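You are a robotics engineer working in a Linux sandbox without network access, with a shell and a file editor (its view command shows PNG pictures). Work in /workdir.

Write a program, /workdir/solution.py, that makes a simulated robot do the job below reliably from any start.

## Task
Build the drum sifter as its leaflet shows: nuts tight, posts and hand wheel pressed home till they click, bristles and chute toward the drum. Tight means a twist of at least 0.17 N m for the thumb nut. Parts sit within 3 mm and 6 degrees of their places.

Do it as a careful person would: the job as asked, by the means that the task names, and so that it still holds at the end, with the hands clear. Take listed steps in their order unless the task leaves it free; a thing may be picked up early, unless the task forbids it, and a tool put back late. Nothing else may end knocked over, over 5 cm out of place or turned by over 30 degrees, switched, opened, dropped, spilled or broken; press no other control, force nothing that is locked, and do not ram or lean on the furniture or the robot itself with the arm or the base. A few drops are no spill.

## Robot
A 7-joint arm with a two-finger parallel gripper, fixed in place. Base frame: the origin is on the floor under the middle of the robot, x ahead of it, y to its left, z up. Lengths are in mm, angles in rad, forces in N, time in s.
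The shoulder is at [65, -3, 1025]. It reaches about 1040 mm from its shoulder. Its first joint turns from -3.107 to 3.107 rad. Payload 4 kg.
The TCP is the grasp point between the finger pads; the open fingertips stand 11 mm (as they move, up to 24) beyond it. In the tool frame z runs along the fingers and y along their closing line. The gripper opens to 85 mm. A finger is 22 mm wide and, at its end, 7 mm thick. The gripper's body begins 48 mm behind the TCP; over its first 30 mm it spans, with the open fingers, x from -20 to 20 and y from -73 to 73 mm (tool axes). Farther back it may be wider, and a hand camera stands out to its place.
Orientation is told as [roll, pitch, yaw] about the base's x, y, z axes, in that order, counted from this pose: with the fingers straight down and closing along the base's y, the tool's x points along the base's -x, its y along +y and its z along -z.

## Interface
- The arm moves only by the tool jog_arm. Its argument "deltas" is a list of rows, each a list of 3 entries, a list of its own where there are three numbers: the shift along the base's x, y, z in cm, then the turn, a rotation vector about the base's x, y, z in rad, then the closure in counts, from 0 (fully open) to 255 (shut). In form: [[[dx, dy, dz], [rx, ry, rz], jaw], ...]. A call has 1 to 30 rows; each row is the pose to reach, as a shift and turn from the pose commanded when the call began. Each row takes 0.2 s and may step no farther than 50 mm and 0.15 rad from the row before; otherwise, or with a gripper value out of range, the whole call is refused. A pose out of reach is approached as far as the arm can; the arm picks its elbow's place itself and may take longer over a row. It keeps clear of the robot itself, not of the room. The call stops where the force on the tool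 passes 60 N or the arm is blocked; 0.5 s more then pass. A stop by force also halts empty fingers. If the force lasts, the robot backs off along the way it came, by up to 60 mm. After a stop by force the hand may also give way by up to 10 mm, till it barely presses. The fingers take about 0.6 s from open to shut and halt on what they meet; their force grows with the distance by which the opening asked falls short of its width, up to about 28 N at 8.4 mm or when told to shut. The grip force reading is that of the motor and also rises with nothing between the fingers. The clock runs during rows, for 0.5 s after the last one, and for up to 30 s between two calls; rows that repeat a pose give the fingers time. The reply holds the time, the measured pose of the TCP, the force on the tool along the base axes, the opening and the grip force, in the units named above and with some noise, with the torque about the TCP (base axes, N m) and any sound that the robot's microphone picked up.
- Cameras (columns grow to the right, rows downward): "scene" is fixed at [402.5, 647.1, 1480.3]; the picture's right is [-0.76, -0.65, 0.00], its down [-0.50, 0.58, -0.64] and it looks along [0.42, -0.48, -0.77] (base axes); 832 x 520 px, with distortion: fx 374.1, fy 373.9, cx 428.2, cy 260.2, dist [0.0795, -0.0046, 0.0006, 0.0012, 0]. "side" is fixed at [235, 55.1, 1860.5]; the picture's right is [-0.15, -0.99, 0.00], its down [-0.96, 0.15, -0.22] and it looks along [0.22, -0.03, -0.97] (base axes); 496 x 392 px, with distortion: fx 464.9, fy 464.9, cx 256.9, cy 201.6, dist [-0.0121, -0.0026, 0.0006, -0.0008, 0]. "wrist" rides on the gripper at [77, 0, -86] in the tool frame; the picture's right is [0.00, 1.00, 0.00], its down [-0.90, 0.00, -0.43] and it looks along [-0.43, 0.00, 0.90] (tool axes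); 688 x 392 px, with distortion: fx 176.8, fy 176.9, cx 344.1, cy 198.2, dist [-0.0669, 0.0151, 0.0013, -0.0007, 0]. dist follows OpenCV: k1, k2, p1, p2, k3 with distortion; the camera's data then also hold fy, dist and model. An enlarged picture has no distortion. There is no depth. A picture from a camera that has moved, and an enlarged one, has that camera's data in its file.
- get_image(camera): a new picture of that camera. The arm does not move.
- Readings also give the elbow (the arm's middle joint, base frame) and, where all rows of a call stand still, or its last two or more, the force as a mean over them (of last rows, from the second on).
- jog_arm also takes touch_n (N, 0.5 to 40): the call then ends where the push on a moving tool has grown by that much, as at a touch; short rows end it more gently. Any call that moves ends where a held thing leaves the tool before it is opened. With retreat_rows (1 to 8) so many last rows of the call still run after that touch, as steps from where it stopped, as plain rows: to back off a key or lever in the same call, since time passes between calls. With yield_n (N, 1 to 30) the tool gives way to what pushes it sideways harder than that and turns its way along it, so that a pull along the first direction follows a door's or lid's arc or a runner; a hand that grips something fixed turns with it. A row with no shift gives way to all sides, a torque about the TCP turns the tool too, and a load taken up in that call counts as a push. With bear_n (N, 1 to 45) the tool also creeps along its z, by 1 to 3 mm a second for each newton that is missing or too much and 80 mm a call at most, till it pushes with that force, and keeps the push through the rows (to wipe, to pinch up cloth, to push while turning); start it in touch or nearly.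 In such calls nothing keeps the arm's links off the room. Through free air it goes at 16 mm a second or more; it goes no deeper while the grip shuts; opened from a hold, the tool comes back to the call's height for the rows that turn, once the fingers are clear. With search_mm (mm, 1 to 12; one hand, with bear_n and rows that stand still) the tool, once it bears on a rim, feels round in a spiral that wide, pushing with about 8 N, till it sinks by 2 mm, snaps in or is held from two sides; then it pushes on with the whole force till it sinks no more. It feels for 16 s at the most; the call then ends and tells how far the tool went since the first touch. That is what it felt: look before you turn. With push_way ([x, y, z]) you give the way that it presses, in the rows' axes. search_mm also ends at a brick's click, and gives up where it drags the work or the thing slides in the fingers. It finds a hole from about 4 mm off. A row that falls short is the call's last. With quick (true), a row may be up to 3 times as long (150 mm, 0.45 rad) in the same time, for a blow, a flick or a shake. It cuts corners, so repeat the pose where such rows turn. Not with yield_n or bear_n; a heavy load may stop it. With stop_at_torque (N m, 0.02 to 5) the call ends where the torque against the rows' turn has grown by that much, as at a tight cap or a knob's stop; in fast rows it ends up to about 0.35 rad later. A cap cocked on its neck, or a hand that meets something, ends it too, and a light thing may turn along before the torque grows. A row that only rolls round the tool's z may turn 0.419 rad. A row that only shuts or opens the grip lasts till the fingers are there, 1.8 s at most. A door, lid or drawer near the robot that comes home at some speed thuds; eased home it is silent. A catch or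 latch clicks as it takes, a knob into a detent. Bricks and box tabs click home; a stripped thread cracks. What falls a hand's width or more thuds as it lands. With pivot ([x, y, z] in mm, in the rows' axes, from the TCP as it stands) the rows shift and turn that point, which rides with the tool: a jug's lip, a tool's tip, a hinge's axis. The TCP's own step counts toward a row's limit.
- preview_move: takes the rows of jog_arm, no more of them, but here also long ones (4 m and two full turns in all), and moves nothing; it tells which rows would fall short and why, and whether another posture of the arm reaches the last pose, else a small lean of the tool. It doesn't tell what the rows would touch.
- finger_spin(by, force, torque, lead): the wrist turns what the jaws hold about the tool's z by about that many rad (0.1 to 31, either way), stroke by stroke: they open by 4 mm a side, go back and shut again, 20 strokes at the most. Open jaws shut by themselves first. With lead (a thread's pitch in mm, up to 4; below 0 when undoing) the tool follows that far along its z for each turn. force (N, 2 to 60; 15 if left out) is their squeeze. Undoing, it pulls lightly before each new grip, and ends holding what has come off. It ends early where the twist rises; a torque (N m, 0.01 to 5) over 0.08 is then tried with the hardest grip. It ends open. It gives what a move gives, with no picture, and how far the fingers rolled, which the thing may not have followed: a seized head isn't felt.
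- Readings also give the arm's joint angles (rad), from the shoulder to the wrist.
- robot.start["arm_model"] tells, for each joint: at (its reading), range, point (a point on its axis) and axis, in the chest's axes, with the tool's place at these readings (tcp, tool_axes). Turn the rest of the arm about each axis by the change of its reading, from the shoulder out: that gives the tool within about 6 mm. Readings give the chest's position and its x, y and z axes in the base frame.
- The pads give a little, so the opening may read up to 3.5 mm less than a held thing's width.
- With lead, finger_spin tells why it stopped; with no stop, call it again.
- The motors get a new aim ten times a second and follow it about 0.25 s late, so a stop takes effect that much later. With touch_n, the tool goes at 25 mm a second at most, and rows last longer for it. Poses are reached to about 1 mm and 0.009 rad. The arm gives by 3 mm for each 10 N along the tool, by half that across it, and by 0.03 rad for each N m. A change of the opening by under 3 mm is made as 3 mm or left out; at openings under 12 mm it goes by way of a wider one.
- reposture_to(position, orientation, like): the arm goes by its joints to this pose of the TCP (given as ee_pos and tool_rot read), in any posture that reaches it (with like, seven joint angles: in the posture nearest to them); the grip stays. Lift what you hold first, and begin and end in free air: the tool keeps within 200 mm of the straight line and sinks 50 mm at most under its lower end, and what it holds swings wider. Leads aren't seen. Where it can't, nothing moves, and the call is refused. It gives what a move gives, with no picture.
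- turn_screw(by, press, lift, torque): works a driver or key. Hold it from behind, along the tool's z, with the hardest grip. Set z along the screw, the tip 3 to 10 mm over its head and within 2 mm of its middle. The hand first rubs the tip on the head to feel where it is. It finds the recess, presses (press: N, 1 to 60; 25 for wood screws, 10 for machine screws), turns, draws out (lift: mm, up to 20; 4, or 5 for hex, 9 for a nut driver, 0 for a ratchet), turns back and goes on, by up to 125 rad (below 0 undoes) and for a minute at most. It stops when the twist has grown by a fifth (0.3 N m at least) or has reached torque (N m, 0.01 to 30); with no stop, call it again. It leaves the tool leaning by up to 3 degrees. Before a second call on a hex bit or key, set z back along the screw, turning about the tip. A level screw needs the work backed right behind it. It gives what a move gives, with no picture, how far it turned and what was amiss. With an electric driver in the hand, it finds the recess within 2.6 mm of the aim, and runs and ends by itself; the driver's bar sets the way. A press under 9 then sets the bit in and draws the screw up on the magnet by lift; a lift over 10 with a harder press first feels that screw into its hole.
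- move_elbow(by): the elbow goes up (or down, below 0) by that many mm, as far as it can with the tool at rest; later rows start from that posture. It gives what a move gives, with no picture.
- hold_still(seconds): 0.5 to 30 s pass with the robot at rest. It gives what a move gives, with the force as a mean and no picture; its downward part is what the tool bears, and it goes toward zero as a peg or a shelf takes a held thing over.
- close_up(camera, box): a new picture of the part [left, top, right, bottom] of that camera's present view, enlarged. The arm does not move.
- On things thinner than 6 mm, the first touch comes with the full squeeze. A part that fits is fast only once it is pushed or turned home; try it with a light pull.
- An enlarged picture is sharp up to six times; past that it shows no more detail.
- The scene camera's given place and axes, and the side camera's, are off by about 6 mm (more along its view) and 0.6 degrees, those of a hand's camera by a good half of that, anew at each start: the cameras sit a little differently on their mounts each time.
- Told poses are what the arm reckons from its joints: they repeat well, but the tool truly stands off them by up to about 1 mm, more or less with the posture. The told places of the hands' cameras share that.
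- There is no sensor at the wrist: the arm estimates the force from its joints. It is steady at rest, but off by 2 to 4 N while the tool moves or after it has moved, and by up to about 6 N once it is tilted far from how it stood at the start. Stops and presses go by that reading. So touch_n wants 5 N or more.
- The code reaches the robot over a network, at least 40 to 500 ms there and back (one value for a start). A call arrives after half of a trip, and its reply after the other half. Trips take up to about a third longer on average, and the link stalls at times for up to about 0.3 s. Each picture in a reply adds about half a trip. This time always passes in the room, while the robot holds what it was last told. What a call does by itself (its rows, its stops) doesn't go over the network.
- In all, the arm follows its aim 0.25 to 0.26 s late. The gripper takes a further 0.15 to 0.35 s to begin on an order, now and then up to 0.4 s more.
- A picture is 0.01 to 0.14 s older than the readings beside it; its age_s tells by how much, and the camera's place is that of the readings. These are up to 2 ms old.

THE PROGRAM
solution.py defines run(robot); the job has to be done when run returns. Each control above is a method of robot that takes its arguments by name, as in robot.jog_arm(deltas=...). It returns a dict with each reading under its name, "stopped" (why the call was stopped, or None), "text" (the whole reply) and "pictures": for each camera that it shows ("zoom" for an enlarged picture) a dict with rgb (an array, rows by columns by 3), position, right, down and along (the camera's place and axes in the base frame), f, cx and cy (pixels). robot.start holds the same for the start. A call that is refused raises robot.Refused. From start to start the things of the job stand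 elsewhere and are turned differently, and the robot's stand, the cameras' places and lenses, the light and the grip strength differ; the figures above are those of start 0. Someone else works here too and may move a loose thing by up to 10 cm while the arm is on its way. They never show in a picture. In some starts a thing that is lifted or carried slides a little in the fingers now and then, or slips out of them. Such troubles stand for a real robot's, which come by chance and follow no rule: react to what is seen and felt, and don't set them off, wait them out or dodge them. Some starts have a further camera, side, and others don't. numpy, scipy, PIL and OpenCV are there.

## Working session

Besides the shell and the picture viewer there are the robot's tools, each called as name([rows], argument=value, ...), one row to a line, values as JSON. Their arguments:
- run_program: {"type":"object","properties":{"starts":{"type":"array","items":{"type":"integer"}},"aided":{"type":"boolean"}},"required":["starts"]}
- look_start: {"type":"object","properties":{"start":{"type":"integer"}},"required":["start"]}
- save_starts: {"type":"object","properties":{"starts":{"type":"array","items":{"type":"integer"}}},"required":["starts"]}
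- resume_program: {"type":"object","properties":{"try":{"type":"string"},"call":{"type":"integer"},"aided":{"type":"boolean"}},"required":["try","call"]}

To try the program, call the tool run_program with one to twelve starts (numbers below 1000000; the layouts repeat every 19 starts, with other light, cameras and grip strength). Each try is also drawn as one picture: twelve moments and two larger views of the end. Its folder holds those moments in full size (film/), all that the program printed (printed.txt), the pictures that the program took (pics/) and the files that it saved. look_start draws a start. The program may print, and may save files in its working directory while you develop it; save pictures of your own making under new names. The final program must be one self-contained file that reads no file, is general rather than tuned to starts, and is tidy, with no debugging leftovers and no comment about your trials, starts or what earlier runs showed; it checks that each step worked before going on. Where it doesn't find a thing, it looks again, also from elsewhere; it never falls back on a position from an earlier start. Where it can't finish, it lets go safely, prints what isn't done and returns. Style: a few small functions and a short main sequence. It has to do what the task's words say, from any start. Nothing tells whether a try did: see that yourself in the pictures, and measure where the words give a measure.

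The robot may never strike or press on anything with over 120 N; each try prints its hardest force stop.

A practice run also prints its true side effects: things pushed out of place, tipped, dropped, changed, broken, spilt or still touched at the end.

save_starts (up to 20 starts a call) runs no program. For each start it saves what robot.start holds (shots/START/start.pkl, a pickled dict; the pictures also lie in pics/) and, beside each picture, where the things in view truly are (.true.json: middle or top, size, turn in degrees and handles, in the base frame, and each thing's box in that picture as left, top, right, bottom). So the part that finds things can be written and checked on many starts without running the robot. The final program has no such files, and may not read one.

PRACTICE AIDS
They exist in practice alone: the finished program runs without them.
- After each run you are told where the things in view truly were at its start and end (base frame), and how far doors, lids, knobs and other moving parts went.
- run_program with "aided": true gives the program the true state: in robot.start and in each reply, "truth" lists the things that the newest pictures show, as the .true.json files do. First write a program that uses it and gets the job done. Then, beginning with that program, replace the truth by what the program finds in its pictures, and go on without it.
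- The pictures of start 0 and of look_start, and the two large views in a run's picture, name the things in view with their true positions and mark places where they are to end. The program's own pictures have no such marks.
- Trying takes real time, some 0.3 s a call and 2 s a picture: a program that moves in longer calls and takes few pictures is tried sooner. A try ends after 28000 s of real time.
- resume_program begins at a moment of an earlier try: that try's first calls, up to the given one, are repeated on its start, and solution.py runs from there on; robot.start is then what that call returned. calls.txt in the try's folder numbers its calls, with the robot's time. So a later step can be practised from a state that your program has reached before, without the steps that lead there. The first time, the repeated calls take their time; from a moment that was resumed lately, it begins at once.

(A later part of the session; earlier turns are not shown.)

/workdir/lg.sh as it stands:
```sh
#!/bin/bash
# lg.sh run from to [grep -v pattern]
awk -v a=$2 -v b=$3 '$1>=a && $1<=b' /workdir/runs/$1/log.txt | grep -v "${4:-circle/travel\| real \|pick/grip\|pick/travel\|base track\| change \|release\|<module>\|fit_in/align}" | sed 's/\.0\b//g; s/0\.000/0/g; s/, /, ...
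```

```bash
cd /workdir && ./lg.sh 025_start43 540 792 "circle\| real \|pick\|base track\|release\|<module>\|hold\|change" 200 | tail -22; ./lg.sh 025_start39 104 236 "circle\| real \|pick/\|base track\|release\|<module>\|change\|align" 150;
```

```text
  566   . fit_in/align [498.7,115.1,922.5] F [-1.7,-0.9,0.3] w 22.1 q [-0.1,0,1,-0] 
  568   . fit_in/align [499.1,115.3,924.3] F [-1.4,-1.9,-0.6] w 22.1 q [-0.1,0,1,-0] 
  571   . lay/advance [499.2,115.7,906.5] F [0.6,-0.9,1.5] w 21.3 q [-0.1,0,1,-0] stopped in row 11 TOUCH
  571 short 6.02
  634   . fit_in/screw [497.7,115.6,903.6] F [-0.6,-1.5,-0.2] w 32.5 q [1.1,-0.7,1.1,-3.1] fingers rolled: 16.232 strokes: 6
  634   . screw/grip [497.7,115.6,903.6] F [-0.6,-1.4,-0.1] w 32.5 q [1.1,-0.7,1.1,-3.1] 
  636   . screw/straighten [497.7,115.6,903.6] F [-0.5,-1.6,-0.1] w 32.5 q [1.1,-0.7,1.1,-3.1] out of reach,approached as far as the arm can: row 1
  637   . straighten/unwind [496.9,115.1,1119.3] F [-1.1,-0.3,-0.7] w 32.5 q [1.6,-0.7,1.8,-3.1] 
  647   . straighten/unwind [446.7,102.3,1119.7] F [-0.8,-1.2,-0.8] w 32.5 q [0,-0,1.6,0] 
  654   . fit_in/screw [467.3,108.4,1033.1] F [-1,-1.5,1.1] w 32.5 q [0,-0,1.3,0] 
  660   . fit_in/screw [487.5,112.7,949.5] F [-0.8,-1.5,0.3] w 32.5 q [0,-0,1.1,0] 
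  664   . screw [498.7,115.4,900.2] F [-2.3,-1.9,0.5] w 32.5 q [0,-0,0.9,0] 
  728   . fit_in/screw [497.7,115.1,897.2] F [-1.4,-0.1,0.4] w 34.4 q [1.1,-0.7,1.1,-3.1] fingers rolled: 16.232 strokes: 6
  728   . screw/grip [497.7,115.1,897.2] F [-1.3,-0.1,0.4] w 34.4 q [1.1,-0.7,1.1,-3.1] 
  729   . screw/straighten [497.7,115.1,897.2] F [-1.5,-0.3,0.3] w 34.4 q [1.1,-0.7,1.1,-3.1] out of reach,approached as far as the arm can: row 1
  731   . straighten/unwind [497.6,116.3,1120.7] F [-1,-2.3,-1.3] w 34.4 q [1.6,-0.7,1.8,-3.1] 
  741   . straighten/unwind [447,101.7,1120.1] F [1.1,-1.1,-0.6] w 34.4 q [0,-0,1.6,0] 
  747   . fit_in/screw [467.1,107.5,1033.2] F [-0.9,-0.7,1.1] w 34.4 q [0,-0,1.3,0] 
  754   . fit_in/screw [487.9,112.1,949.3] F [-1,-0.2,1.9] w 34.4 q [0,-0,1.1,0] 
  758   . screw [499.8,116,900] F [-1.1,-2,1.6] w 34.4 q [0,-0,0.9,0] 
  789   . fit_in/screw [498.3,115.1,899.6] F [-1.2,-0.7,-0.5] w 34.7 q [0.5,-0.3,1,-1.6] fingers rolled: 5.48 strokes: 4 stopped: the twist at the wrist rose to the torque asked for
  792 ==== PART nut <-120 27 130 | 0 0 0>
  104 fine <4.7 -0.6 2.7 | 0.003 -0.012 0.002> <524.1 196.2 740 | 0 -0 -1.570>
  104 support 0.627
  104 found base pads [0.36] <502.3 303.8 969.7 | 2.422 0.910 -0.056> moved  pics [0]
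  104 found drum None [0.5] <354.9 -63.8 803.1 | 0 0 -1.569> moved  pics []
  104 found long pan None [0.54] <358.3 275.9 740.9 | -0 0 -1.571> moved  pics []
  104 found brush None [0.57] <445.5 -53.7 743.2 | -0.182 -0.186 1.591> moved  pics []
  104 found hopper None [0.63] <329.1 438.2 787.3 | -0 -0 0.141> moved  pics []
  104 found stand None [0.54] <553.5 505.9 750.2 | 0 0 -1.571> moved  pics []
  104 found stand None [0.57] <553.7 555.7 749.4 | 0 0 -1.568> moved  pics []
  104 found short pan None [0.52] <369.7 137.4 741.4 | 0 0 0.042> moved  pics []
  104 found keeper None [0.66] <531.1 646.1 743.6 | 0 0 -0.708> moved  pics []
  104 found keeper None [0.53] <641.9 658.3 749.8 | -1.829 2.554 0> moved  pics []
  104 found wheel None [0.58] <712.6 -72.9 742.6 | 0 -0 2.262> moved  pics []
  104 found nut None [0.66] <421.8 457.5 750.2 | -0 0 -2.318> moved  pics []
  104 found nut None [0.65] <484.7 442.9 750.2 | 0 0 -2.510> moved  pics []
  104 found nut None [0.56] <400.6 385.4 746.4 | 0.524 -0.778 -0.767> moved  pics []
  104 found nut None [0.56] <733.8 503.8 742.3 | 0 -0 2.602> moved  pics []
  104 found post None [0.67] <607.5 -53.4 749.9 | 0 -0 0.338> moved  pics []
  104 found post None [0.67] <607.6 -153.4 749.2 | 0 -0 -0.423> moved  pics []
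  104 found post None [0.62] <607.5 -103.2 749.2 | 0 -0 1.041> moved  pics []
  104 found post None [0.46] <607.4 -3.4 749.4 | 0 -0 0.299> moved  pics []
  104 ==== PART long pan <-36 0 18 | 0 0 0>
  138   . travel/straighten [333.6,252.3,893.1] F [0.8,-0.7,-0.4] w 85 q [-0.3,0.2,1.4,-0.1] out of reach,approached as far as the arm can: row 1
  141 found long pan 119 [0.34,0.37] <358.3 275.8 738.7 | 0 -0 -1.572> moved [-0,-0.2,-2.1] pics [1,2]
  141 offset long pan 171 -19.3 0.00114
  141 plan 7.04 skew 0 w 3 gc 0 lean [16.8,16.8] q [[-0.4,0.7,-0.2,2],[-0.4,0.8,-0.6,1.7]]
  149 found long pan hover [0.55] <359.5 276 739.5 | -0 -0 1.572> moved [1.2,0.2,0.8] pics [3]
  152   . handle/pick [306,286,798.7] F [0.5,-1.7,-0.4] w 14.4 q [-0.3,0.6,0.8,-0] 
  154   . handle/pick [309.7,279.5,774.9] F [0,-1.1,0.1] w 14.4 q [-0.3,0.6,0.8,-0] 
  156   . handle [310.2,279.6,810.7] F [-0.5,-1.5,-2.9] w 2.7 q [-0.3,0.6,0.9,0] 
  156 goal 0.688
  159 hold 0 0.37/0.36 <-0.6 0.1 -2.1 | 0.003 -0.027 0.002> pic 5
  161 hold 0 0.39/0.36 <-0.3 -0.3 -1.1 | 0.004 -0.001 -0.001> pic 7
  166   . lay/advance [476.1,236.5,794.9] F [-1.1,-1,0.7] w 3.1 q [-0.2,0.6,0.8,0.4] stopped in row 13 TOUCH
  166 short 2.53
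  180   . lay/feel [473.4,234.5,793.8] F [2.3,-1.1,-0.5] w 2.7 q [-0.2,0.6,0.8,0.4] went: [-2.7,-1,-0.3] stopped in row 3: it sank and bears again,or 
  181   . lay/advance [473.5,234.4,793.8] F [2.1,-1.5,-0.6] w 2.7 q [-0.2,0.6,0.8,0.4] stopped in row 3 TOUCH
  181 short 1.43
  190 found long pan 119 [0.46,0.45] <525.9 232.1 795.9 | -2.222 2.221 0> moved [3.2,1.4,5.1] pics [8,9]
  190 offset long pan 1.01 7.9 3.14
  190 plan 2.06e+03 skew 0 w 3 gc 0 lean [119.7,60.3] q [[1.5,2.1,0.1,1.4],[1.2,1.2,-2.4,1.5]]
  190 plan 2.07e+03 skew 0 w 3 gc 0 lean [119.7,45.4] q [[1.5,2.1,0.1,1.4],[0.6,1.4,-2.4,1.4]]
  197 found long pan 119 [0.47,0.46] <521.9 230.2 756 | 0.019 0.027 1.571> moved [-3.5,-1.8,-9.9] pics [10,11]
  197 offset long pan 3.12 -2.03 0.0297
  197 plan 0.807 skew 0 w 3 gc 0 lean [6,7.6] q [[-0.1,0.5,-0.9,1.8],[-0.1,0.5,-0.9,1.9]]
  202 found long pan hover [0.63] <522.7 230.9 758.9 | 0.019 0.027 1.571> moved [0.8,0.7,2.9] pics [12]
  205   . handle/pick [471.2,231.2,821.2] F [-0.1,-0.5,0] w 14.8 q [-0.4,0.5,0.7,0.6] 
  207   . handle/pick [475.3,231.5,796.6] F [0.5,-1.5,0.2] w 14.8 q [-0.4,0.5,0.6,0.6] 
  210   . handle [475.4,230.7,832.3] F [1.3,-1.4,-1.4] w 2.7 q [-0.4,0.5,0.7,0.6] 
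  210 goal 0.23
  211 hold 17 0.31/0.39 <1 0.7 -0.3 | -0.012 0.010 0.005> pic 14
  213 hold 19 0.36/0.37 <-0.8 -0.1 5.6 | -0.033 0.005 -0.004> pic 16
  213 goal 15.3
  218   . present/travel [324,311,816.7] F [-1.4,-1,-1.4] w 2.7 q [-0.3,0.4,0.7,-0.5] 
  218 hold 0 0.38/0.35 <-0.4 -0.6 -0.2 | 0.006 -0.004 0.003> pic 17
  219 goal 0.0762
  223 hold 0 0.44/0.40 <1.1 0.3 0.4 | -0.005 0.003 -0.002> pic 19
  228   . lay/advance [475.2,231.7,797.5] F [-0.3,-2.1,1.4] w 2.7 q [-0.4,0.5,0.6,0.6] 
  228 short -2.75
  232   . travel/straighten [472,231.8,846.5] F [-0.4,-2.2,-1.9] w 10.1 q [-0.3,0.3,0.7,0.8] out of reach,approached as far as the arm can: row 1
  236 found long pan 119 [0.55,0.59] <524.1 231.2 757.6 | 0 -0 1.567> moved [-0.7,-0.9,1.9] pics [20,21]
  236 offset long pan 1.31 -0.412 0.00455
  236 ==== PART short pan <70 0 18 | 0 0 0>
```

```bash
cd /workdir && ./lg.sh 025_start39 428 644 "circle\| real \|pick/\|base track\|release\|<module>\|change\|align\|straighten\|offset" 150 | head -50; cd dev; python3 pl.py 1
```

```text
  428 found drum 188 [0.49,0.52] <524.5 197.9 852.9 | 0 -0 -1.574> moved [0.8,1.7,-1.4] pics [56,57]
  428 ==== PART keeper <120 0 118 | 0 0 0>
  436 found keeper 81.4 [0.64,0.68] <533.1 647.3 740.4 | 0 -0 -0.712> moved [2,1.1,-3.2] pics [58,59]
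  436 plan 22.9 skew 0 w 18 gc 4 lean [15,15] q [[-0,1.1,0.1,0.5],[-0.1,0.5,0.3,2]]
  444 found keeper hover [0.7] <533.6 647.7 740.6 | 0 -0 -0.712> moved [0.5,0.5,0.3] pics [60]
  447   . handle/pick [525,637.5,795.9] F [-0.6,-0.8,-1.1] w 30 q [0.1,-0.1,1.1,-0.1] 
  448   . handle/pick [529.2,642.7,772.6] F [0.3,-0.4,-0.3] w 30 q [0.1,-0.1,1.1,-0.1] 
  451   . handle [529.1,642.4,807.6] F [0.8,-1.5,-1.4] w 17.9 q [0.1,-0.1,1.2,-0.1] 
  451 goal 8.54
  456 hold 0 0.55/0.50 <-0.6 0.3 -0.2 | -0.001 -0.002 0.001> pic 62
  458 hold 0 0.56/0.51 <-0 -0.1 -0.1 | -0 -0.002 -0> pic 64
  461   . lay/advance [517.4,77.2,914.5] F [0.1,-0.4,0.3] w 17.9 q [0.3,-0.1,0.6,-0.1] stopped in row 8 TOUCH
  461 short 24.9
  467   . lay/feel [517.7,76.3,889.7] F [-0.5,0.3,-0.8] w 17.9 q [0.3,-0.1,0.5,-0.1] went: [0.1,-0.2,-10.6] stopped in row 3: it sank and bears again,
  469   . lay/advance [517.9,76.2,889.7] F [-0.5,0.3,-0.9] w 17.9 q [0.3,-0.1,0.5,-0.1] stopped in row 3 TOUCH
  469 short 0.0607
  476 found keeper 81.4 [0.81,0.79] <523.6 76.4 858.2 | 0 -0 1.566> moved [-0.6,0.4,0.1] pics [65,66]
  476 ==== PART keeper <-120 0 118 | 0 0 0>
  488 found keeper 81.4 [0.61,0.64] <641.7 658.8 749.8 | -1.825 2.557 0> moved [-0.2,0.5,0] pics [67,68]
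  488 plan 1.01e+03 skew 0 w 18 gc 4 lean [0,0] q [[-0,1.6,1.2,0],[0,1.1,0.6,1.3]]
  488 plan 1.01e+03 skew 0 w 18 gc 0 lean [0,0] q [[-0,1.6,1.2,0],[-0,0.5,0.5,2]]
  501 found keeper 81.4 [0.6,0.62] <641.1 659 749.8 | -1.825 2.557 0> moved [-0.5,0.2,-0] pics [69,70]
  501 plan 1.01e+03 skew 0 w 18 gc 4 lean [0,0] q [[-0,1.6,-2,0],[0,1.1,0.6,1.3]]
  501 plan 1.01e+03 skew 0 w 18 gc 0 lean [0,0] q [[-0,1.6,1.2,0],[-0,0.5,0.5,2]]
  511 found keeper 81.4 [0.58,0.6] <641.2 659.3 749.3 | 1.826 -2.557 -0> moved [0.1,0.2,-0.5] pics [71,72]
  511 plan 1.01e+03 skew 0 w 18 gc 4 lean [0,0] q [[0,1.6,1.2,0],[0,1.1,0.6,1.3]]
  511 plan 1.01e+03 skew 0 w 18 gc 0 lean [0,0] q [[0,1.6,1.2,0],[0,0.5,1.5,2]]
  524 found keeper 81.4 [0.63,0.61] <642.8 658.4 737.8 | 0 0 -1.903> moved [1.6,-0.9,0.5] pics [73,74]
  524 plan 1.01e+03 skew 0 w 18 gc 4 lean [0,0] q [[0,1.6,1.2,0],[-0,1.1,0.6,1.3]]
  524 plan 1.01e+03 skew 0 w 18 gc 0 lean [0,0] q [[0,1.6,1.2,0],[0,0.5,1.5,2]]
  534 found keeper 81.4 [0.59,0.6] <641.4 659 737.1 | 0 -0 -1.902> moved [-1.4,0.6,-0.7] pics [75,76]
  534 plan 1.01e+03 skew 0 w 18 gc 4 lean [0,0] q [[-0,1.6,-2,0],[0,1.1,0.6,1.3]]
  534 plan 1.01e+03 skew 0 w 18 gc 0 lean [0,0] q [[-0,1.6,-2,0],[-0,0.5,0.5,2]]
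  544 found keeper 81.4 [0.6,0.63] <641.2 658.9 737.8 | 0 0 -1.902> moved [-0.2,-0.1,0.7] pics [77,78]
  544 plan 1.01e+03 skew 0 w 18 gc 4 lean [0,0] q [[0,1.6,1.2,0],[-0,1.1,0.6,1.3]]
  544 plan 1.01e+03 skew 0 w 18 gc 0 lean [0,0] q [[0,1.6,1.2,0],[-0,0.5,0.5,2]]
  553 found keeper 81.4 [0.61,0.6] <643.1 658.6 737.1 | 0 -0 1.239> moved [2,-0.3,-0.6] pics [79,80]
  553 plan 1.01e+03 skew 0 w 18 gc 4 lean [0,0] q [[0,1.6,-2,0],[0,1.1,0.6,1.3]]
  553 plan 1.01e+03 skew 0 w 18 gc 0 lean [0,0] q [[0,1.6,-2,0],[0,0.5,1.5,2]]
  563 found keeper 81.4 [0.61,0.65] <643.1 658.7 737 | 0 -0 1.239> moved [-0.1,0.2,-0.2] pics [81,82]
  563 plan 1.01e+03 skew 0 w 18 gc 4 lean [0,0] q [[0,1.6,1.2,0],[-0,1.1,0.6,1.3]]
  563 plan 1.01e+03 skew 0 w 18 gc 0 lean [0,0] q [[0,1.6,1.2,0],[-0,0.5,0.5,2]]
  573 found keeper 81.4 [0.63,0.67] <641.3 658.8 738.4 | 0 -0 1.240> moved [-1.8,0.1,1.4] pics [83,84]
  573 plan 1.01e+03 skew 0 w 18 gc 4 lean [0,0] q [[-0,1.6,1.2,0],[0,1.1,0.6,1.3]]
  573 plan 105 skew 0 w 80 gc 14 lean [45,30.1] q [[0.9,0.5,-1.2,0.8],[-0.6,0.9,2.6,1.8]]
  580 found keeper hover [0.79] <641.8 657.4 739.6 | -0 -0 1.246> moved [0.5,-1.4,1.2] pics [85]
  583   . handle/pick [633.1,631.3,772.9] F [-1.7,-0.8,-0.9] w 85 q [-0.4,-0.2,0.3,0.9] 
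  585   . handle/pick [638.3,648.3,756.4] F [-0.7,-1.1,0.2] w 85 q [-0.4,-0.2,0.4,0.9] 
  588   . handle [638.5,647.8,791.7] F [-2,-1.3,-1.6] w 80 q [-0.4,-0.2,0.4,0.8] 
  588 goal 18.7
1: | keeper 21 | keeper P88[45,30,80,,up0.97] 6 | nut P32[12,30,23,,up0.97] 0 | nut P22[30,30,23] 0 | brush 21 t 4
```

```bash
cd /workdir && ./lg.sh 025_start41 793 930 "circle\| real \|pick/travel\|base track\|<module>\|change\|align\|straighten\|offset" 170 | head -44;  ./lg.sh 025_start41 1775 1815 "circle\| real \|pick/travel\|base track\|<module>\|straighten\|offset" 250
```

```text
  793   . handle/release [547.3,265.2,949.7] F [1.6,-0.6,-0.4] w 30.2 q [0.4,-0.2,1.3,-1.5] 
  793 ==== PART nut <-120 27 130 | 0 0 0>
  802 found nut 53.8 [0.56,0.6] <725.7 416.5 739.5 | -0 0 -2.715> moved [-1.8,-0.9,2] pics [75,76]
  802 plan 68.9 skew 2 w 23 gc 4 lean [0,0] q [[0,1.6,1.4,0],[0,1.2,0.2,1.1]]
  802 plan 14.1 skew 0 w 23 gc 2 lean [15,15] q [[0,1,-0.2,0.6],[0.6,0.4,-2,2.1]]
  805   . pick/grip [680.7,362.2,865.5] F [0,-3.7,0.9] w 35.6 q [0.3,0.5,0.9,0.7] 
  809 found nut hover [0.74] <725.3 416 740 | -0 0 -2.470> moved [-0.4,-0.5,0.5] pics [77]
  813   . handle/pick [715.8,408.6,794.8] F [1.3,-2.1,0.9] w 35.6 q [0,-0.1,1,0.2] 
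  814   . handle/pick [720.9,412.3,770.9] F [1.7,-1.6,0.9] w 35.6 q [0,-0.1,1,0.2] 
  816   . pick/grip [720.7,412.2,770.7] F [1.5,-1.6,1.1] w 0 q [0,-0.1,1,0.2] 
  818   . release/grip [720.8,412.2,770.7] F [1.5,-1.6,1] w 34.9 q [0,-0.1,1,0.2] 
  819   . pick/release [714.6,407.2,819.1] F [1.1,-1,1.6] w 34.9 q [0,-0.1,1.1,0.2] 
  825 found nut 53.8 [0.19,0.01] <748.5 379.8 770.6 | 0.041 1.570 -0.041> moved [30.7,-36.5,23.2] pics [78,79]
  836 found nut 260 [0.75,0.01] <777.8 359.6 739.6 | 0 -0 1.413> moved [52.5,-56.4,-0.4] pics [80,81,82]
  843 found nut 53.8 [0.65,0.7] <777.5 359.9 739.3 | -0 -0 1.393> moved [-0.3,0.3,-0.3] pics [83,84]
  843 plan 74.7 skew 1 w 23 gc 4 lean [0,0] q [[-0,1.6,-1.5,0],[0,1.2,0.2,1.1]]
  845   . pick/grip [726.4,232.2,877.8] F [1.7,-0.9,1.5] w 34.9 q [-0.2,0,1.2,0.9] 
  848 found nut hover [0.75] <777.8 359.2 740.2 | 0 -0 -1.237> moved [0.3,-0.7,0.9] pics [85]
  852   . handle/pick [767.8,356.3,797.6] F [1.5,-1.9,1.5] w 34.9 q [-0.2,0.2,1.2,1.4] 
  854   . handle/pick [773.7,357.8,773.8] F [0.9,-2.5,1.5] w 34.9 q [-0.2,0.2,1.2,1.4] 
  855   . pick/grip [774.1,357.8,777] F [-1.1,-2.9,4.9] w 0 q [-0.2,0.2,1.2,1.4] 
  857   . release/grip [773.9,357.8,776.8] F [0,-3.1,0.2] w 34.9 q [-0.2,0.2,1.2,1.4] 
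  859   . pick/release [766.3,355.7,820.9] F [1.4,-2,0.3] w 34.9 q [-0.2,0.2,1.2,1.4] 
  867 found nut 53.8 [0.56,0.02] <797.6 367.3 739.6 | 0 -0 1.430> moved [19.8,8.1,-0.6] pics [86,87]
  867 plan 1.06e+03 skew 1 w 23 gc 0 lean [0,0] q [[0,1.6,0.1,0],[-0,1.2,1.5,1.1]]
  867 plan 1.01e+03 skew 0 w 23 gc 2 lean [15,15] q [[-0.3,1.7,-1.4,0],[0.2,0.8,0.5,1.8]]
  878 found nut 53.8 [0.49,0.5] <797.4 367 739.4 | 0 -0 1.438> moved [-0.3,-0.2,-0.3] pics [88,89]
  878 plan 1.06e+03 skew 1 w 23 gc 0 lean [0,0] q [[0,1.6,-0.2,0],[0,1.2,0.2,1.1]]
  878 plan 125 skew 1 w 23 gc 4 lean [30,30] q [[-0.5,1.6,-1.6,0],[0.8,0.7,0.6,2]]
  880   . pick/grip [730.9,401.3,866.9] F [1.2,-0.5,2.7] w 34.9 q [-0,-0.6,0.4,-1.4] 
  890 found nut hover [0.76] <797.6 366.1 739.6 | 0 -0 2.220> moved [0.2,-0.9,0.2] pics [90]
  893   . handle/pick [774.9,378.8,790.8] F [0.2,-3.1,0.6] w 34.9 q [-0,0.6,1.2,1.5] 
  895   . handle/pick [786.6,372.6,770] F [0,-1.5,2.3] w 34.9 q [-0,0.6,1.2,1.5] 
  896   . pick/grip [787,372.7,770.8] F [1,-2.6,2.6] w 21.2 q [-0,0.6,1.2,1.5] 
  898   . handle [786.6,372.4,805.1] F [0.3,-2.5,1.4] w 21.2 q [-0,0.6,1.2,1.5] 
  898 goal 2.21
  905   . present/travel [442.9,238.5,882.8] F [3.3,-0.5,1.7] w 21.2 q [-0,-0.5,1,-0.6] 
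  907   . present/travel [390.3,219.2,804.9] F [2,0.3,2.5] w 21.2 q [-0,-0.7,0.8,-0.7] 
  907 hold 17 0.45/0.48 <2 -0.2 -4.3 | -0.003 -0.012 0.003> pic 91
  909   . park/present [388.5,221.8,789.1] F [1.6,-0.7,2.1] w 21.2 q [-0,-0.7,0.7,-0.6] 
  913   . park/advance [388.9,222.1,769.8] F [2.1,-0.7,2] w 21.2 q [-0,-0.7,0.7,-0.6] stopped in row 17 TOUCH
  913 short 4.3
  914   . release/grip [388.9,222.2,769.8] F [2,-0.4,1.8] w 30.2 q [-0,-0.7,0.7,-0.6] 
  916   . handle/release [396.8,209.1,816.4] F [3.1,1,1.4] w 30.2 q [0,-0.7,0.8,-0.7] 
 1781 found wheel 66.2 [0.51,0.55] <747.3 -290.7 739.1 | 0 0 -0.329> moved [-0.6,-0,-0.3] pics [117,118]
 1781 plan 23.1 skew 0 w 48 gc 0 lean [30,61.1] q [[-0.5,1.3,-1.5,0.5],[0.8,1.7,-2.2,1.1]]
 1785   . pick/grip [744.5,-219.6,884.2] F [1.1,-1.4,-1.2] w 60.5 q [0.2,0.4,1.3,0.1] 
 1788 found wheel hover [0.65] <747.3 -289.5 741.1 | -0 0 -1.632> moved [0,1.2,2] pics [119]
 1792   . handle/pick [748.2,-270.6,789.6] F [1.2,-1.4,-0.4] w 60.5 q [-0,0.6,1.3,1.5] 
 1794   . handle/pick [747.8,-282.7,769.5] F [0.2,-0.9,-1.3] w 60.5 q [-0,0.6,1.3,1.5] 
 1796   . pick/grip [747.8,-283,769.6] F [0.2,-0.6,-1.2] w 47.5 q [-0,0.6,1.3,1.5] 
 1797   . handle [748,-282.9,804.5] F [1.2,-1,-1.9] w 47.5 q [-0,0.6,1.3,1.6] 
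 1797 goal 9.6
 1800   . align/travel [620.1,-142.5,954.7] F [1.5,-1.5,0.7] w 47.5 q [-0.5,0.1,2.1,1.6] out of reach,approached as far as the arm can: row 10 (row 10: joint 6 at its end (1 is at the shoulder); short by 9 mm and 0.07 rad)
 1800 goal 5.2
 1806   . present/travel [389.1,233.6,803.5] F [1.1,-0.9,-1.1] w 47.5 q [0,0.1,1.3,0.1] 
 1806 hold 0 0.46/0.44 <1.7 0.5 -1.4 | -0.002 0.003 0.002> pic 120
 1808   . park/present [388.2,232.5,787.6] F [2.1,-0.7,0.3] w 47.5 q [0,0.1,1.3,0.1] 
 1812   . park/advance [388.5,232.9,769.4] F [0.5,0.1,-0.2] w 47.5 q [0,0.1,1.3,0.1] stopped in row 15 TOUCH
 1812 short 4.65
 1814   . release/grip [388.5,232.9,769.5] F [0.7,0.5,-0.7] w 55.1 q [0,0.1,1.3,0.1] 
 1815   . handle/release [398.7,243.6,815.5] F [0.6,0.2,-0.5] w 55.1 q [0,0.1,1.4,0.1] 
```

```bash
cd /workdir; wc -l src/*; cat src/10_head.py src/50_arm.py
```

```text
   71 src/10_head.py
  147 src/20_shapes.py
  179 src/30_view.py
  169 src/40_find.py
  146 src/50_arm.py
  248 src/60_bench.py
  120 src/70_plan.py
  263 src/80_job.py
 1343 total
"""Builds the drum sifter. Lengths are in mm, angles in rad, poses are 4 x 4 matrices."""
import re
from collections import namedtuple
from functools import cached_property, lru_cache

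import cv2
import numpy as np
from numpy import pi
from numpy.linalg import inv, norm
from scipy.spatial import KDTree
from scipy.spatial.transform import Rotation

RANDOM = np.random.default_rng(0)
UP = np.array([0, 0, 1.0])


# ---------------------------------------------------------------- poses

def nudge(step):
    """The pose, or stack of poses, made of a shift and a rotation vector."""
    step = np.asarray(step, float)
    T = np.zeros(step.shape[:-1] + (4, 4))
    T.reshape(-1, 4, 4)[:, :3, :3] = Rotation.from_rotvec(step[..., 3:].reshape(-1, 3)).as_matrix()
    T[..., :3, 3], T[..., 3, 3] = step[..., :3], 1
    return T


def shift(x=0, y=0, z=0):
    return nudge([x, y, z, 0, 0, 0])


def turn(x=0, y=0, z=0):
    return nudge([0, 0, 0, x, y, z])


def steps_about(axis, count):
    """A full circle of turns about x, y or z."""
    return nudge(np.outer(np.arange(count) * 2 * pi / count, np.eye(6)[3 + 'xyz'.index(axis)]))


def product(first, second):
    """Each pose of one stack followed by each of another."""
    return (np.reshape(first, (-1, 1, 4, 4)) @ np.reshape(second, (-1, 4, 4))).reshape(-1, 4, 4)


def rotvec(T):
    return Rotation.from_matrix(T[..., :3, :3]).as_rotvec()


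def apply(T, points):
    return np.asarray(points) @ T[:3, :3].T + T[:3, 3]


def place_of(poses, point=(0, 0, 0)):
    """Where a point of a frame, or of each in a stack, lies."""
    return poses[..., :3, :3] @ np.asarray(point, float) + poses[..., :3, 3]


def unit(v):
    return v / (norm(v, axis=-1, keepdims=True) + 1e-12)


def swing(a, b):
    """The shortest turn that takes direction a to direction b."""
    axis = np.cross(a, b)
    return turn(*unit(axis + [1e-9, 0, 0]) * np.arctan2(norm(axis), np.dot(a, b)))


def about(frame, motion):
    """A motion given in the axes of a frame, as seen from outside."""
    return frame @ motion @ inv(frame)


# ---------------------------------------------------------------- the arm and its hand

DOWN = turn(y=pi)
SHOULDER, UPPER_ARM, FOREARM, WRIST, REACH = np.array([60, 0, 1025]), 420.8, 314.4, 309.5, 729
OPEN = 85.3
BAN = 1000  # the cost of what can't be done


def fingertip(width):
    """How far the fingertips stand beyond the TCP."""
    return np.sqrt(57.15 ** 2 - (width / 2 - 4.9) ** 2) - 32.6


def hand_boxes(width):
    """Fingers, links, body and camera in the tool's axes, each by its lower and upper bounds in x, y and z."""
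    h, t = width / 2, fingertip(width)
    finger = [(-11, 11, h, h + 7.5, t - 38, t), (-8, 8, h + 7.5, h + 13, t - 38, t - 6),
              (-14, 14, h + 2, h + 32, t - 58, t - 41), (-17.5, 17.5, 12, max(62, h + 32), -92, t - 55)]
    return np.array(finger + [(x0, x1, -y1, -y0, z0, z1) for x0, x1, y0, y1, z0, z1 in finger] + [
        (-20, 20, -42, 42, -103, -49), (-40, 40, -40, 40, -220, -103), (-56, -36, -12, 12, -122, -84),
        (63, 100, -13, 13, -116, -84), (36, 70, -13, 13, -128, -103), (33, 78, -46, 46, -166, -146)])


@lru_cache(None)
def hand(width):
    """The hand's walls, and points all over them."""
    lofts = [block(*box) for box in hand_boxes(width)]
    walls = np.concatenate([quads_of(loft).reshape(-1, 4, 3) for loft in lofts])
    tips = scatter(lofts[:2] + lofts[4:6], 300)[0]
    return Hand(walls, np.concatenate([np.unique(walls.reshape(-1, 3), axis=0), tips, scatter(lofts, 900)[0]]))


Hand = namedtuple('Hand', 'walls cloud')
PADS = Shape('black', [apply(side @ shift(0, OPEN / 2, fingertip(OPEN)), block(-11, 11, 0, 7, -37.5, 0))
                       for side in steps_about('z', 2)])


def posture(poses):
    """For tool poses: the arm's heading, the forearm's pitch, the three wrist joints and the elbow's bend."""
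    x, y, z = (place_of(poses, (0, 0, -WRIST)) - SHOULDER).T
    bend = np.arccos(np.clip((x * x + y * y + z * z - UPPER_ARM ** 2 - FOREARM ** 2) / (2 * UPPER_ARM * FOREARM), -1, 1))
    pitch = np.arctan2(np.hypot(x, y), z) + np.arctan2(UPPER_ARM * np.sin(bend), FOREARM + UPPER_ARM * np.cos(bend))
    forearm = np.c_[np.arctan2(y, x), pitch]
    M = Rotation.from_euler('ZY', forearm).inv().as_matrix() @ poses[:, :3, :3]
    return np.c_[forearm, np.arctan2(M[:, 1, 2], M[:, 0, 2]), np.arccos(M[:, 2, 2].clip(-1, 1)),
                 np.arctan2(-M[:, 2, 1], M[:, 2, 0]), bend]


def usual_joints(pose):
    """The joint angles for a tool pose, with the elbow on top."""
    heading, pitch, roll, tilt, spin, bend = posture(pose[None])[0]
    return np.array([heading, pitch - bend, 0, bend, -roll, tilt, -spin])


def strain(poses):
    """A cost that rises toward the joints' limits and is prohibitive beyond them."""
    joints = posture(poses)[:, 2:]
    excess = np.maximum([-1.2, 0.55, -1.7, 0.55] - joints, joints - [1.2, 1.75, 1.7, 2.25]) / [0.7, 0.25, 0.9, 0.3]
    return (2 * excess.clip(0) ** 2 + BAN * ((joints < [-2.6, 0.15, -2.6, 0.26]) | (joints > [2.6, 2, 2.6, 2.52]))).sum(1)


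def within_reach(poses):
    """The same poses, drawn in toward the shoulder where the arm is too short for them."""
    poses = np.array(poses)
    arm = place_of(poses, (0, 0, -WRIST)) - SHOULDER
    excess = norm(arm[:, :2], axis=1) - np.sqrt((REACH ** 2 - arm[:, 2] ** 2).clip(0))
    poses[:, :2, 3] -= unit(arm[:, :2]) * excess.clip(0)[:, None]
    return poses


def line(start, end, step):
    """Poses straight from start to end, so many mm apart at most."""
    way = np.r_[place_of(end) - place_of(start), rotvec(end @ inv(start))]
    count = int(max(norm(way[:3]) / step, norm(way[3:]) / 0.135)) + 1
    return about(shift(*place_of(start)), nudge(np.outer(np.arange(1, count + 1) / count, way))) @ start


def route(start, end):
    """Poses along a straight line; the tool turns as it would by its joints."""
    ends = posture(np.array([start, end]))
    for count in range(1, 200):
        share = np.linspace(0, 1, count + 1)[:, None]
        joints = ends[0] + share * (ends[1] - ends[0])
        turns = Rotation.from_euler('ZY', joints[:, :2]) * Rotation.from_euler('ZYZ', joints[:, 2:5] + [0, 0, pi])
        if norm(place_of(end) - place_of(start)) < 38 * count and (turns[1:] * turns[:-1].inv()).magnitude().max() < 0.13:
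            break
    return nudge(np.c_[place_of(start) + share * (place_of(end) - place_of(start)), turns.as_rotvec()])


class Arm:
    def __init__(self, robot):
        self.robot, self.closure, self.clicks = robot, 0, 0
        self.note(robot.start)
        self.lens = robot.start['pictures']['wrist']
        self.camera = inv(self.pose) @ camera_pose(self.lens)

    def note(self, reply):
        self.pose = nudge([*reply['ee_pos'], *Rotation.from_euler('xyz', reply['tool_rot']).as_rotvec()]) @ DOWN
        self.width, self.joints, self.stopped = reply['gripper_width'], reply['joint angles'], reply['stopped'] or ''
        self.clicks += bool(re.search('heard.*(snap|click)', reply['text']))
        log_reply(reply)  # dev

    def follow(self, poses, **options):
        """Goes through the poses; false where the arm was stopped or fell short."""
        self.note(self.robot.jog_arm(deltas=[[*self.way_to(T), self.closure] for T in poses[:30]], **options))
        cm, rad = norm(self.way_to(poses[:30][-1]), axis=1)
        return not self.stopped and cm < 1 and rad < 0.06 and (len(poses) <= 30 or self.follow(poses[29:], **options))

    def way_to(self, T):
        return ((place_of(T) - place_of(self.pose)) / 10).tolist(), rotvec(T @ inv(self.pose)).tolist()

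    def straighten(self):
        """Brings the elbow back on top where it has drifted to one side."""
        if abs(self.joints[2]) > 0.4:
            self.note(self.robot.move_elbow(by=200))
        if abs(self.joints - usual_joints(self.pose)).max() > 1.4:
            self.unwind()

    def unwind(self):
        """Goes high up and takes the usual posture."""
        self.slide(shift(z=1120 - self.pose[2, 3]) @ self.pose, 45)
        rest = shift(*SHOULDER) @ turn(z=usual_joints(self.pose)[0]) @ shift(400, 0, 95) @ turn(z=pi)
        self.note(self.robot.reposture_to(position=place_of(rest).tolist(), orientation=rotvec(rest).tolist(),
                                          like=usual_joints(rest @ DOWN).tolist()))

    def slide(self, target, step=20, **options):
        return self.follow(line(self.pose, within_reach([target])[0], step), **options)

    def grip(self, width):
        self.closure = int(np.clip(255 * (1 - width / OPEN), 0, 255))
        self.follow([self.pose])

    def feel(self, way, force, spiral):
        """Presses on and feels round for the hole."""
        self.follow([self.pose] * 3, bear_n=force, search_mm=spiral, push_way=list(map(float, way)))

    def picture(self, point, radius):
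        """An enlarged picture of what lies within a radius of a point."""
        x, y, z = apply(inv(self.pose @ self.camera), point)
        lens, size = self.lens, np.array(self.lens['rgb'].shape[1::-1])
        half = size / 2 * np.clip(radius / max(z, 1) * lens['f'] / (size[1] / 2), 0.2, 0.6)
        middle = np.clip(np.array([x, y]) / max(z, 1) * lens['f'] + [lens['cx'], lens['cy']], half, size - half)
        box = np.r_[middle - half, middle + half].astype(int).tolist()
        return self.robot.close_up(camera='wrist', box=box)['pictures']['zoom']
```

```bash
cd /workdir; cat src/80_job.py
```

```text
# ---------------------------------------------------------------- handling a part

def holding(bench):
    return abs(bench.arm.width - bench.span + 1) < 4 and bench.arm.width > 1.5 and 'left' not in bench.arm.stopped


def pick(bench, part, move):
    """Checks from right above that the part is still there, and grips it."""
    arm, shape, bench.span = bench.arm, part.shape, move.grip.width
    arm.grip(bench.span + 12)
    if not bench.travel(shift(z=60) @ move.pose @ move.grip.tool @ move.skew @ shift(z=-25)):
        return False
    view = bench.glance(part, part.middle, shape.radius + 35)
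    pose = refine(shape, move.pose, [view], [1.5, 1.5, 1, 0, 0, 1 / shape.radius], reaches=(10, 6, 3, 2))
    log_found(part, [(pose, support(shape, pose, [view], 0.6))], [view], 'hover')  # dev
    if support(shape, pose, [view], 0.6) < 0.28:
        return False
    part.pose, tool = pose, pose @ move.grip.tool @ move.skew
    if arm.slide(tool @ shift(z=-25), 15, touch_n=10) and arm.slide(tool, 5, touch_n=8):
        arm.grip(0)
        if holding(bench):
            bench.held, bench.hold = part, move.skew @ shift(y=-place_of(inv(arm.pose) @ tool)[1]) @ inv(arm.pose) @ pose
            return True
    for side in (-1, 1):  # something may be in a finger's way there
        x, y = (place_of(arm.pose, (0, side * (bench.span / 2 + 9), 20))[:2] - Relief.CORNER).astype(int)
        bench.clutter[y - 4:y + 5, x - 4:x + 5] += 40
    release(bench, 12)
    return False


def release(bench, gap=7):
    """Opens a little and backs off. A part that has slipped out is reckoned to lie below."""
    arm, part = bench.arm, bench.held
    if part:
        part.pose, bench.held = arm.pose @ bench.hold, None
        if not holding(bench):
            part.pose = shift(z=bench.table - lowest(part.shape, part.pose)) @ part.pose
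            log('LOST', part.kind.name, part.pose)  # dev
    arm.grip(bench.span + gap)
    arm.follow([*line(arm.pose, arm.pose @ shift(z=-30), 10), shift(z=20) @ arm.pose @ shift(z=-30)])


def measure_hold(bench):
    part, tool = bench.held, bench.arm.pose
    view = bench.glance(part, middles(part.shape, tool @ bench.hold), part.shape.radius + 25)
    pose, score = find_held(part.shape, part.pose, view, tool @ shift(z=fingertip(bench.span) - 8))
    if score > 0.12:
        bench.hold = inv(tool) @ pose


def present(bench):
    """Holds the part low over the clear spot, ready to be set down, and measures it against the bare table."""
    arm, shape = bench.arm, bench.held.shape
    for _ in range(3):
        goal = best_goal(bench, parking)
        if goal is None:
            goal = shift(*bench.spot) @ DOWN @ bench.hold
            goal = shift(z=bench.table - lowest(shape, goal)) @ goal
        target = goal @ inv(bench.hold)
        arrived = bench.travel(shift(z=35) @ target)
        if not holding(bench):
            return
        measure_hold(bench)
        if arrived and norm(rotvec(target @ bench.hold @ inv(goal))) < 0.15:
            arm.slide(shift(z=20) @ goal @ inv(bench.hold), 8)
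            return


def align(bench):
    """Brings the held part before its place, by pictures of both. Returns the tool's target, if it gets there."""
    arm, part, off = bench.arm, bench.held, np.inf
    back = shift(*-bench.base.pose[:3, :3] @ part.kind.way * part.kind.entry)
    for attempt in range(5):
        if off > 2:
            goal = best_goal(bench, places) if holding(bench) else None
            if goal is None or not bench.travel(shift(z=15) @ back @ goal @ inv(bench.hold)):
                return None
            place, target = inv(bench.base.pose) @ goal, goal @ inv(bench.hold)
        if not holding(bench):
            return None
        base = bench.track_base((place_of(arm.pose) + middles(part.shape, target @ bench.hold)) / 2)
        if base is None and not attempt:
            bench.locate_base()
            continue
        measure_hold(bench)
        change = inv(target) @ (bench.base.pose if base is None else base) @ place @ inv(bench.hold)
        target, off = target @ change, max(norm(place_of(change)) / 2.5, norm(rotvec(change)) / 0.04)
        log('change', change)  # dev
        if off > 2:
            present(bench)
        elif arm.slide(back @ target, 8) and attempt and off < 1:
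            return target
    return target if off <= 2 else None


def advance(arm, target, way, force, step=2.5):
    """Goes on along the way till it touches; tells how far short of the target it is."""
    arm.slide(shift(*way * 4) @ target, step, touch_n=force)
    log('short', (place_of(target) - place_of(arm.pose)) @ way)  # dev
    return (place_of(target) - place_of(arm.pose)) @ way


def lay(bench, target, way, slack=2.5):
    """Brings the part to within a slack of the target; where it catches, feels for the way on."""
    arm = bench.arm
    for spiral in (2.5, 4, 0):
        if advance(arm, target, way, 6, 2) < slack:
            return True
        if spiral and holding(bench):
            arm.feel(way, 8, spiral)
            target = shift(*way * ((place_of(target) - place_of(arm.pose)) @ way)) @ arm.pose
    return False


def click(bench, target, way):
    """Presses the part home, ever harder, till it clicks."""
    arm, clicks = bench.arm, bench.arm.clicks
    if not lay(bench, target, way, 7):
        return False
    for _ in range(10):
        if arm.clicks == clicks and (place_of(arm.pose) - place_of(target)) @ way < 7:
            arm.slide(shift(*way * 2.5) @ arm.pose, 1)
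    bench.held.mounted = arm.clicks > clicks
    return True


def screw(bench, target, way):
    """Sets the nut on its thread and spins it tight."""
    arm, nut = bench.arm, bench.held
    if not lay(bench, target, way, 9):
        return False
    station = [*place_of(arm.pose)[:2], (bench.base.pose @ nut.place)[2, 3] + 6 + fingertip(bench.span)]
    bench.held, nut.pose = None, bench.base.pose @ nut.place
    for _ in range(7):
        arm.note(arm.robot.finger_spin(by=21, force=20, torque=0.25, lead=1))
        nut.mounted = 'twist' in arm.stopped
        if nut.mounted:
            break
        arm.grip(bench.span + 10)
        arm.straighten()
        arm.slide(shift(*station - place_of(arm.pose)) @ arm.pose, 3, touch_n=6)
    return True


FASTENED = {NUT: screw, WHEEL: click, POST: click}


def fit_in(bench, short):
    """Puts the held part in its place; short is how far it has to go if it is part of the way in already."""
    arm, part = bench.arm, bench.held
    way = bench.base.pose[:3, :3] @ part.kind.way
    for attempt in range(3):
        target = align(bench) if attempt or short is None else shift(*way * short) @ arm.pose
        if target is None or part.shape is NUT and bench.hold[2, 2] > -0.99:
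            return False
        if FASTENED.get(part.shape, lay)(bench, target, way):
            if part.kind.overhang:  # with the pins against the back of its holes, it can't sag
                arm.slide(shift(*bench.base.pose[:3, :3] @ part.kind.overhang * 2.5 + 1.5 * way) @ arm.pose, 0.6)
            return True
        arm.slide(shift(*-way * part.kind.entry) @ target, 5, touch_n=8)
        if holding(bench):
            present(bench)
    return False


def park(bench):
    """Sets the held part down on the clear spot, or failing that right below."""
    present(bench)
    if holding(bench):
        drop = lowest(bench.held.shape, bench.arm.pose @ bench.hold) - bench.table
        advance(bench.arm, shift(z=-3 - drop) @ bench.arm.pose, -UP, 5, 1.5)


# ---------------------------------------------------------------- the job

def offset(bench, part):
    """How far the part is from its place: across its way in, short along it, and by angle."""
    poses = inv(bench.base.pose) @ part.pose @ part.kind.twins
    axis = {NUT: 2, POST: 2, WHEEL: 2, DRUM: 0}.get(part.shape)
    angles = norm(rotvec(inv(part.place) @ poses), axis=1) if axis is None else np.arccos(
        (poses[:, :3, axis] @ part.place[:3, axis]).clip(-1, 1))
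    error = middles(part.shape, part.place) - middles(part.shape, poses[angles.argmin()])
    short = error @ part.kind.way
    return norm(error - short * part.kind.way), short, angles.min()


def choose_move(bench, part, attempt):
    """Straight to the part's place, or first to the clear spot where that is much easier."""
    direct = plan(bench, part, places, fitting_grips(part), attempt)
    if direct.cost < 45 or attempt and direct.cost < BAN:
        return direct
    detour = plan(bench, part, parking, part.kind.grips, attempt)
    return detour if detour.cost + 30 < direct.cost else direct


def handle(bench, part, attempt):
    """Checks whether the part is in its place; if not, takes it there or a step on the way."""
    across, short, angle = offset(bench, part)
    bench.spot = part.middle if bench.spot is None else bench.spot
    log('offset', part.kind.name, across, short, angle)  # dev
    if TRUTH and across < 9: log_truth(bench.arm.robot)  # dev
    slack = 2.7 if part.shape in (LONG_PAN, SHORT_PAN) else 4.5  # the others are centred by pins or slots
    part.mounted = part.shape not in FASTENED and across < slack and abs(short) < 3 and angle < 0.07 + 0.004 * attempt
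    if part.mounted:
        return
    started = part.shape in FASTENED and across < 4 and short < part.kind.entry and angle < 0.2
    move = choose_move(bench, part, attempt + started)
    if move.cost > BAN or started and move.aim is parking or not pick(bench, part, move):
        return
    if not started:
        bench.arm.slide(shift(z=35) @ bench.arm.pose, 8)
    placed = holding(bench) and move.aim is places and fit_in(bench, short if started else None)
    if holding(bench) and not placed:
        park(bench)
    release(bench)


def install(bench, part):
    """Keeps at one part till it is seen, heard or felt to be in its place."""
    for attempt in range(10):
        try:
            if not bench.locate(part):
                return False
            handle(bench, part, attempt)
        except bench.arm.robot.Refused as refusal:
            print('Refused:', refusal)
            if bench.held:
                park(bench)
            release(bench)
        if part.mounted:
            part.pose = bench.base.pose @ part.place
            return True
    return False


def survey(bench):
    """Finds the base and the parts, the largest first."""
    for _ in range(3):
        pictures = bench.sweep()
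        if bench.find_base(pictures):
            bench.parts = [Part(kind, place) for kind in KIT for place in kind.places]
            bench.find_parts(pictures, sorted(bench.parts, key=lambda part: -part.shape.radius * (part.shape is not POST)))
            keep_survey(bench, pictures)  # dev
            return True
    return False


def run(robot):
    bench = Bench(Arm(robot))
    if not survey(bench):
        print('Not done: the base was not found.')
        return
    if LIMIT == 0: return finish_log(bench)  # dev
    for part in bench.parts:
        if skipped(bench, part): continue  # dev
        log('==== PART', part.kind.name, part.place); note_time()  # dev
        if not install(bench, part):
            print(f'Not done: the {part.kind.name} and all after it.')
            break
    bench.arm.slide(shift(z=1050 - bench.arm.pose[2, 3]) @ bench.arm.pose, 40)
    finish_log(bench)  # dev
```

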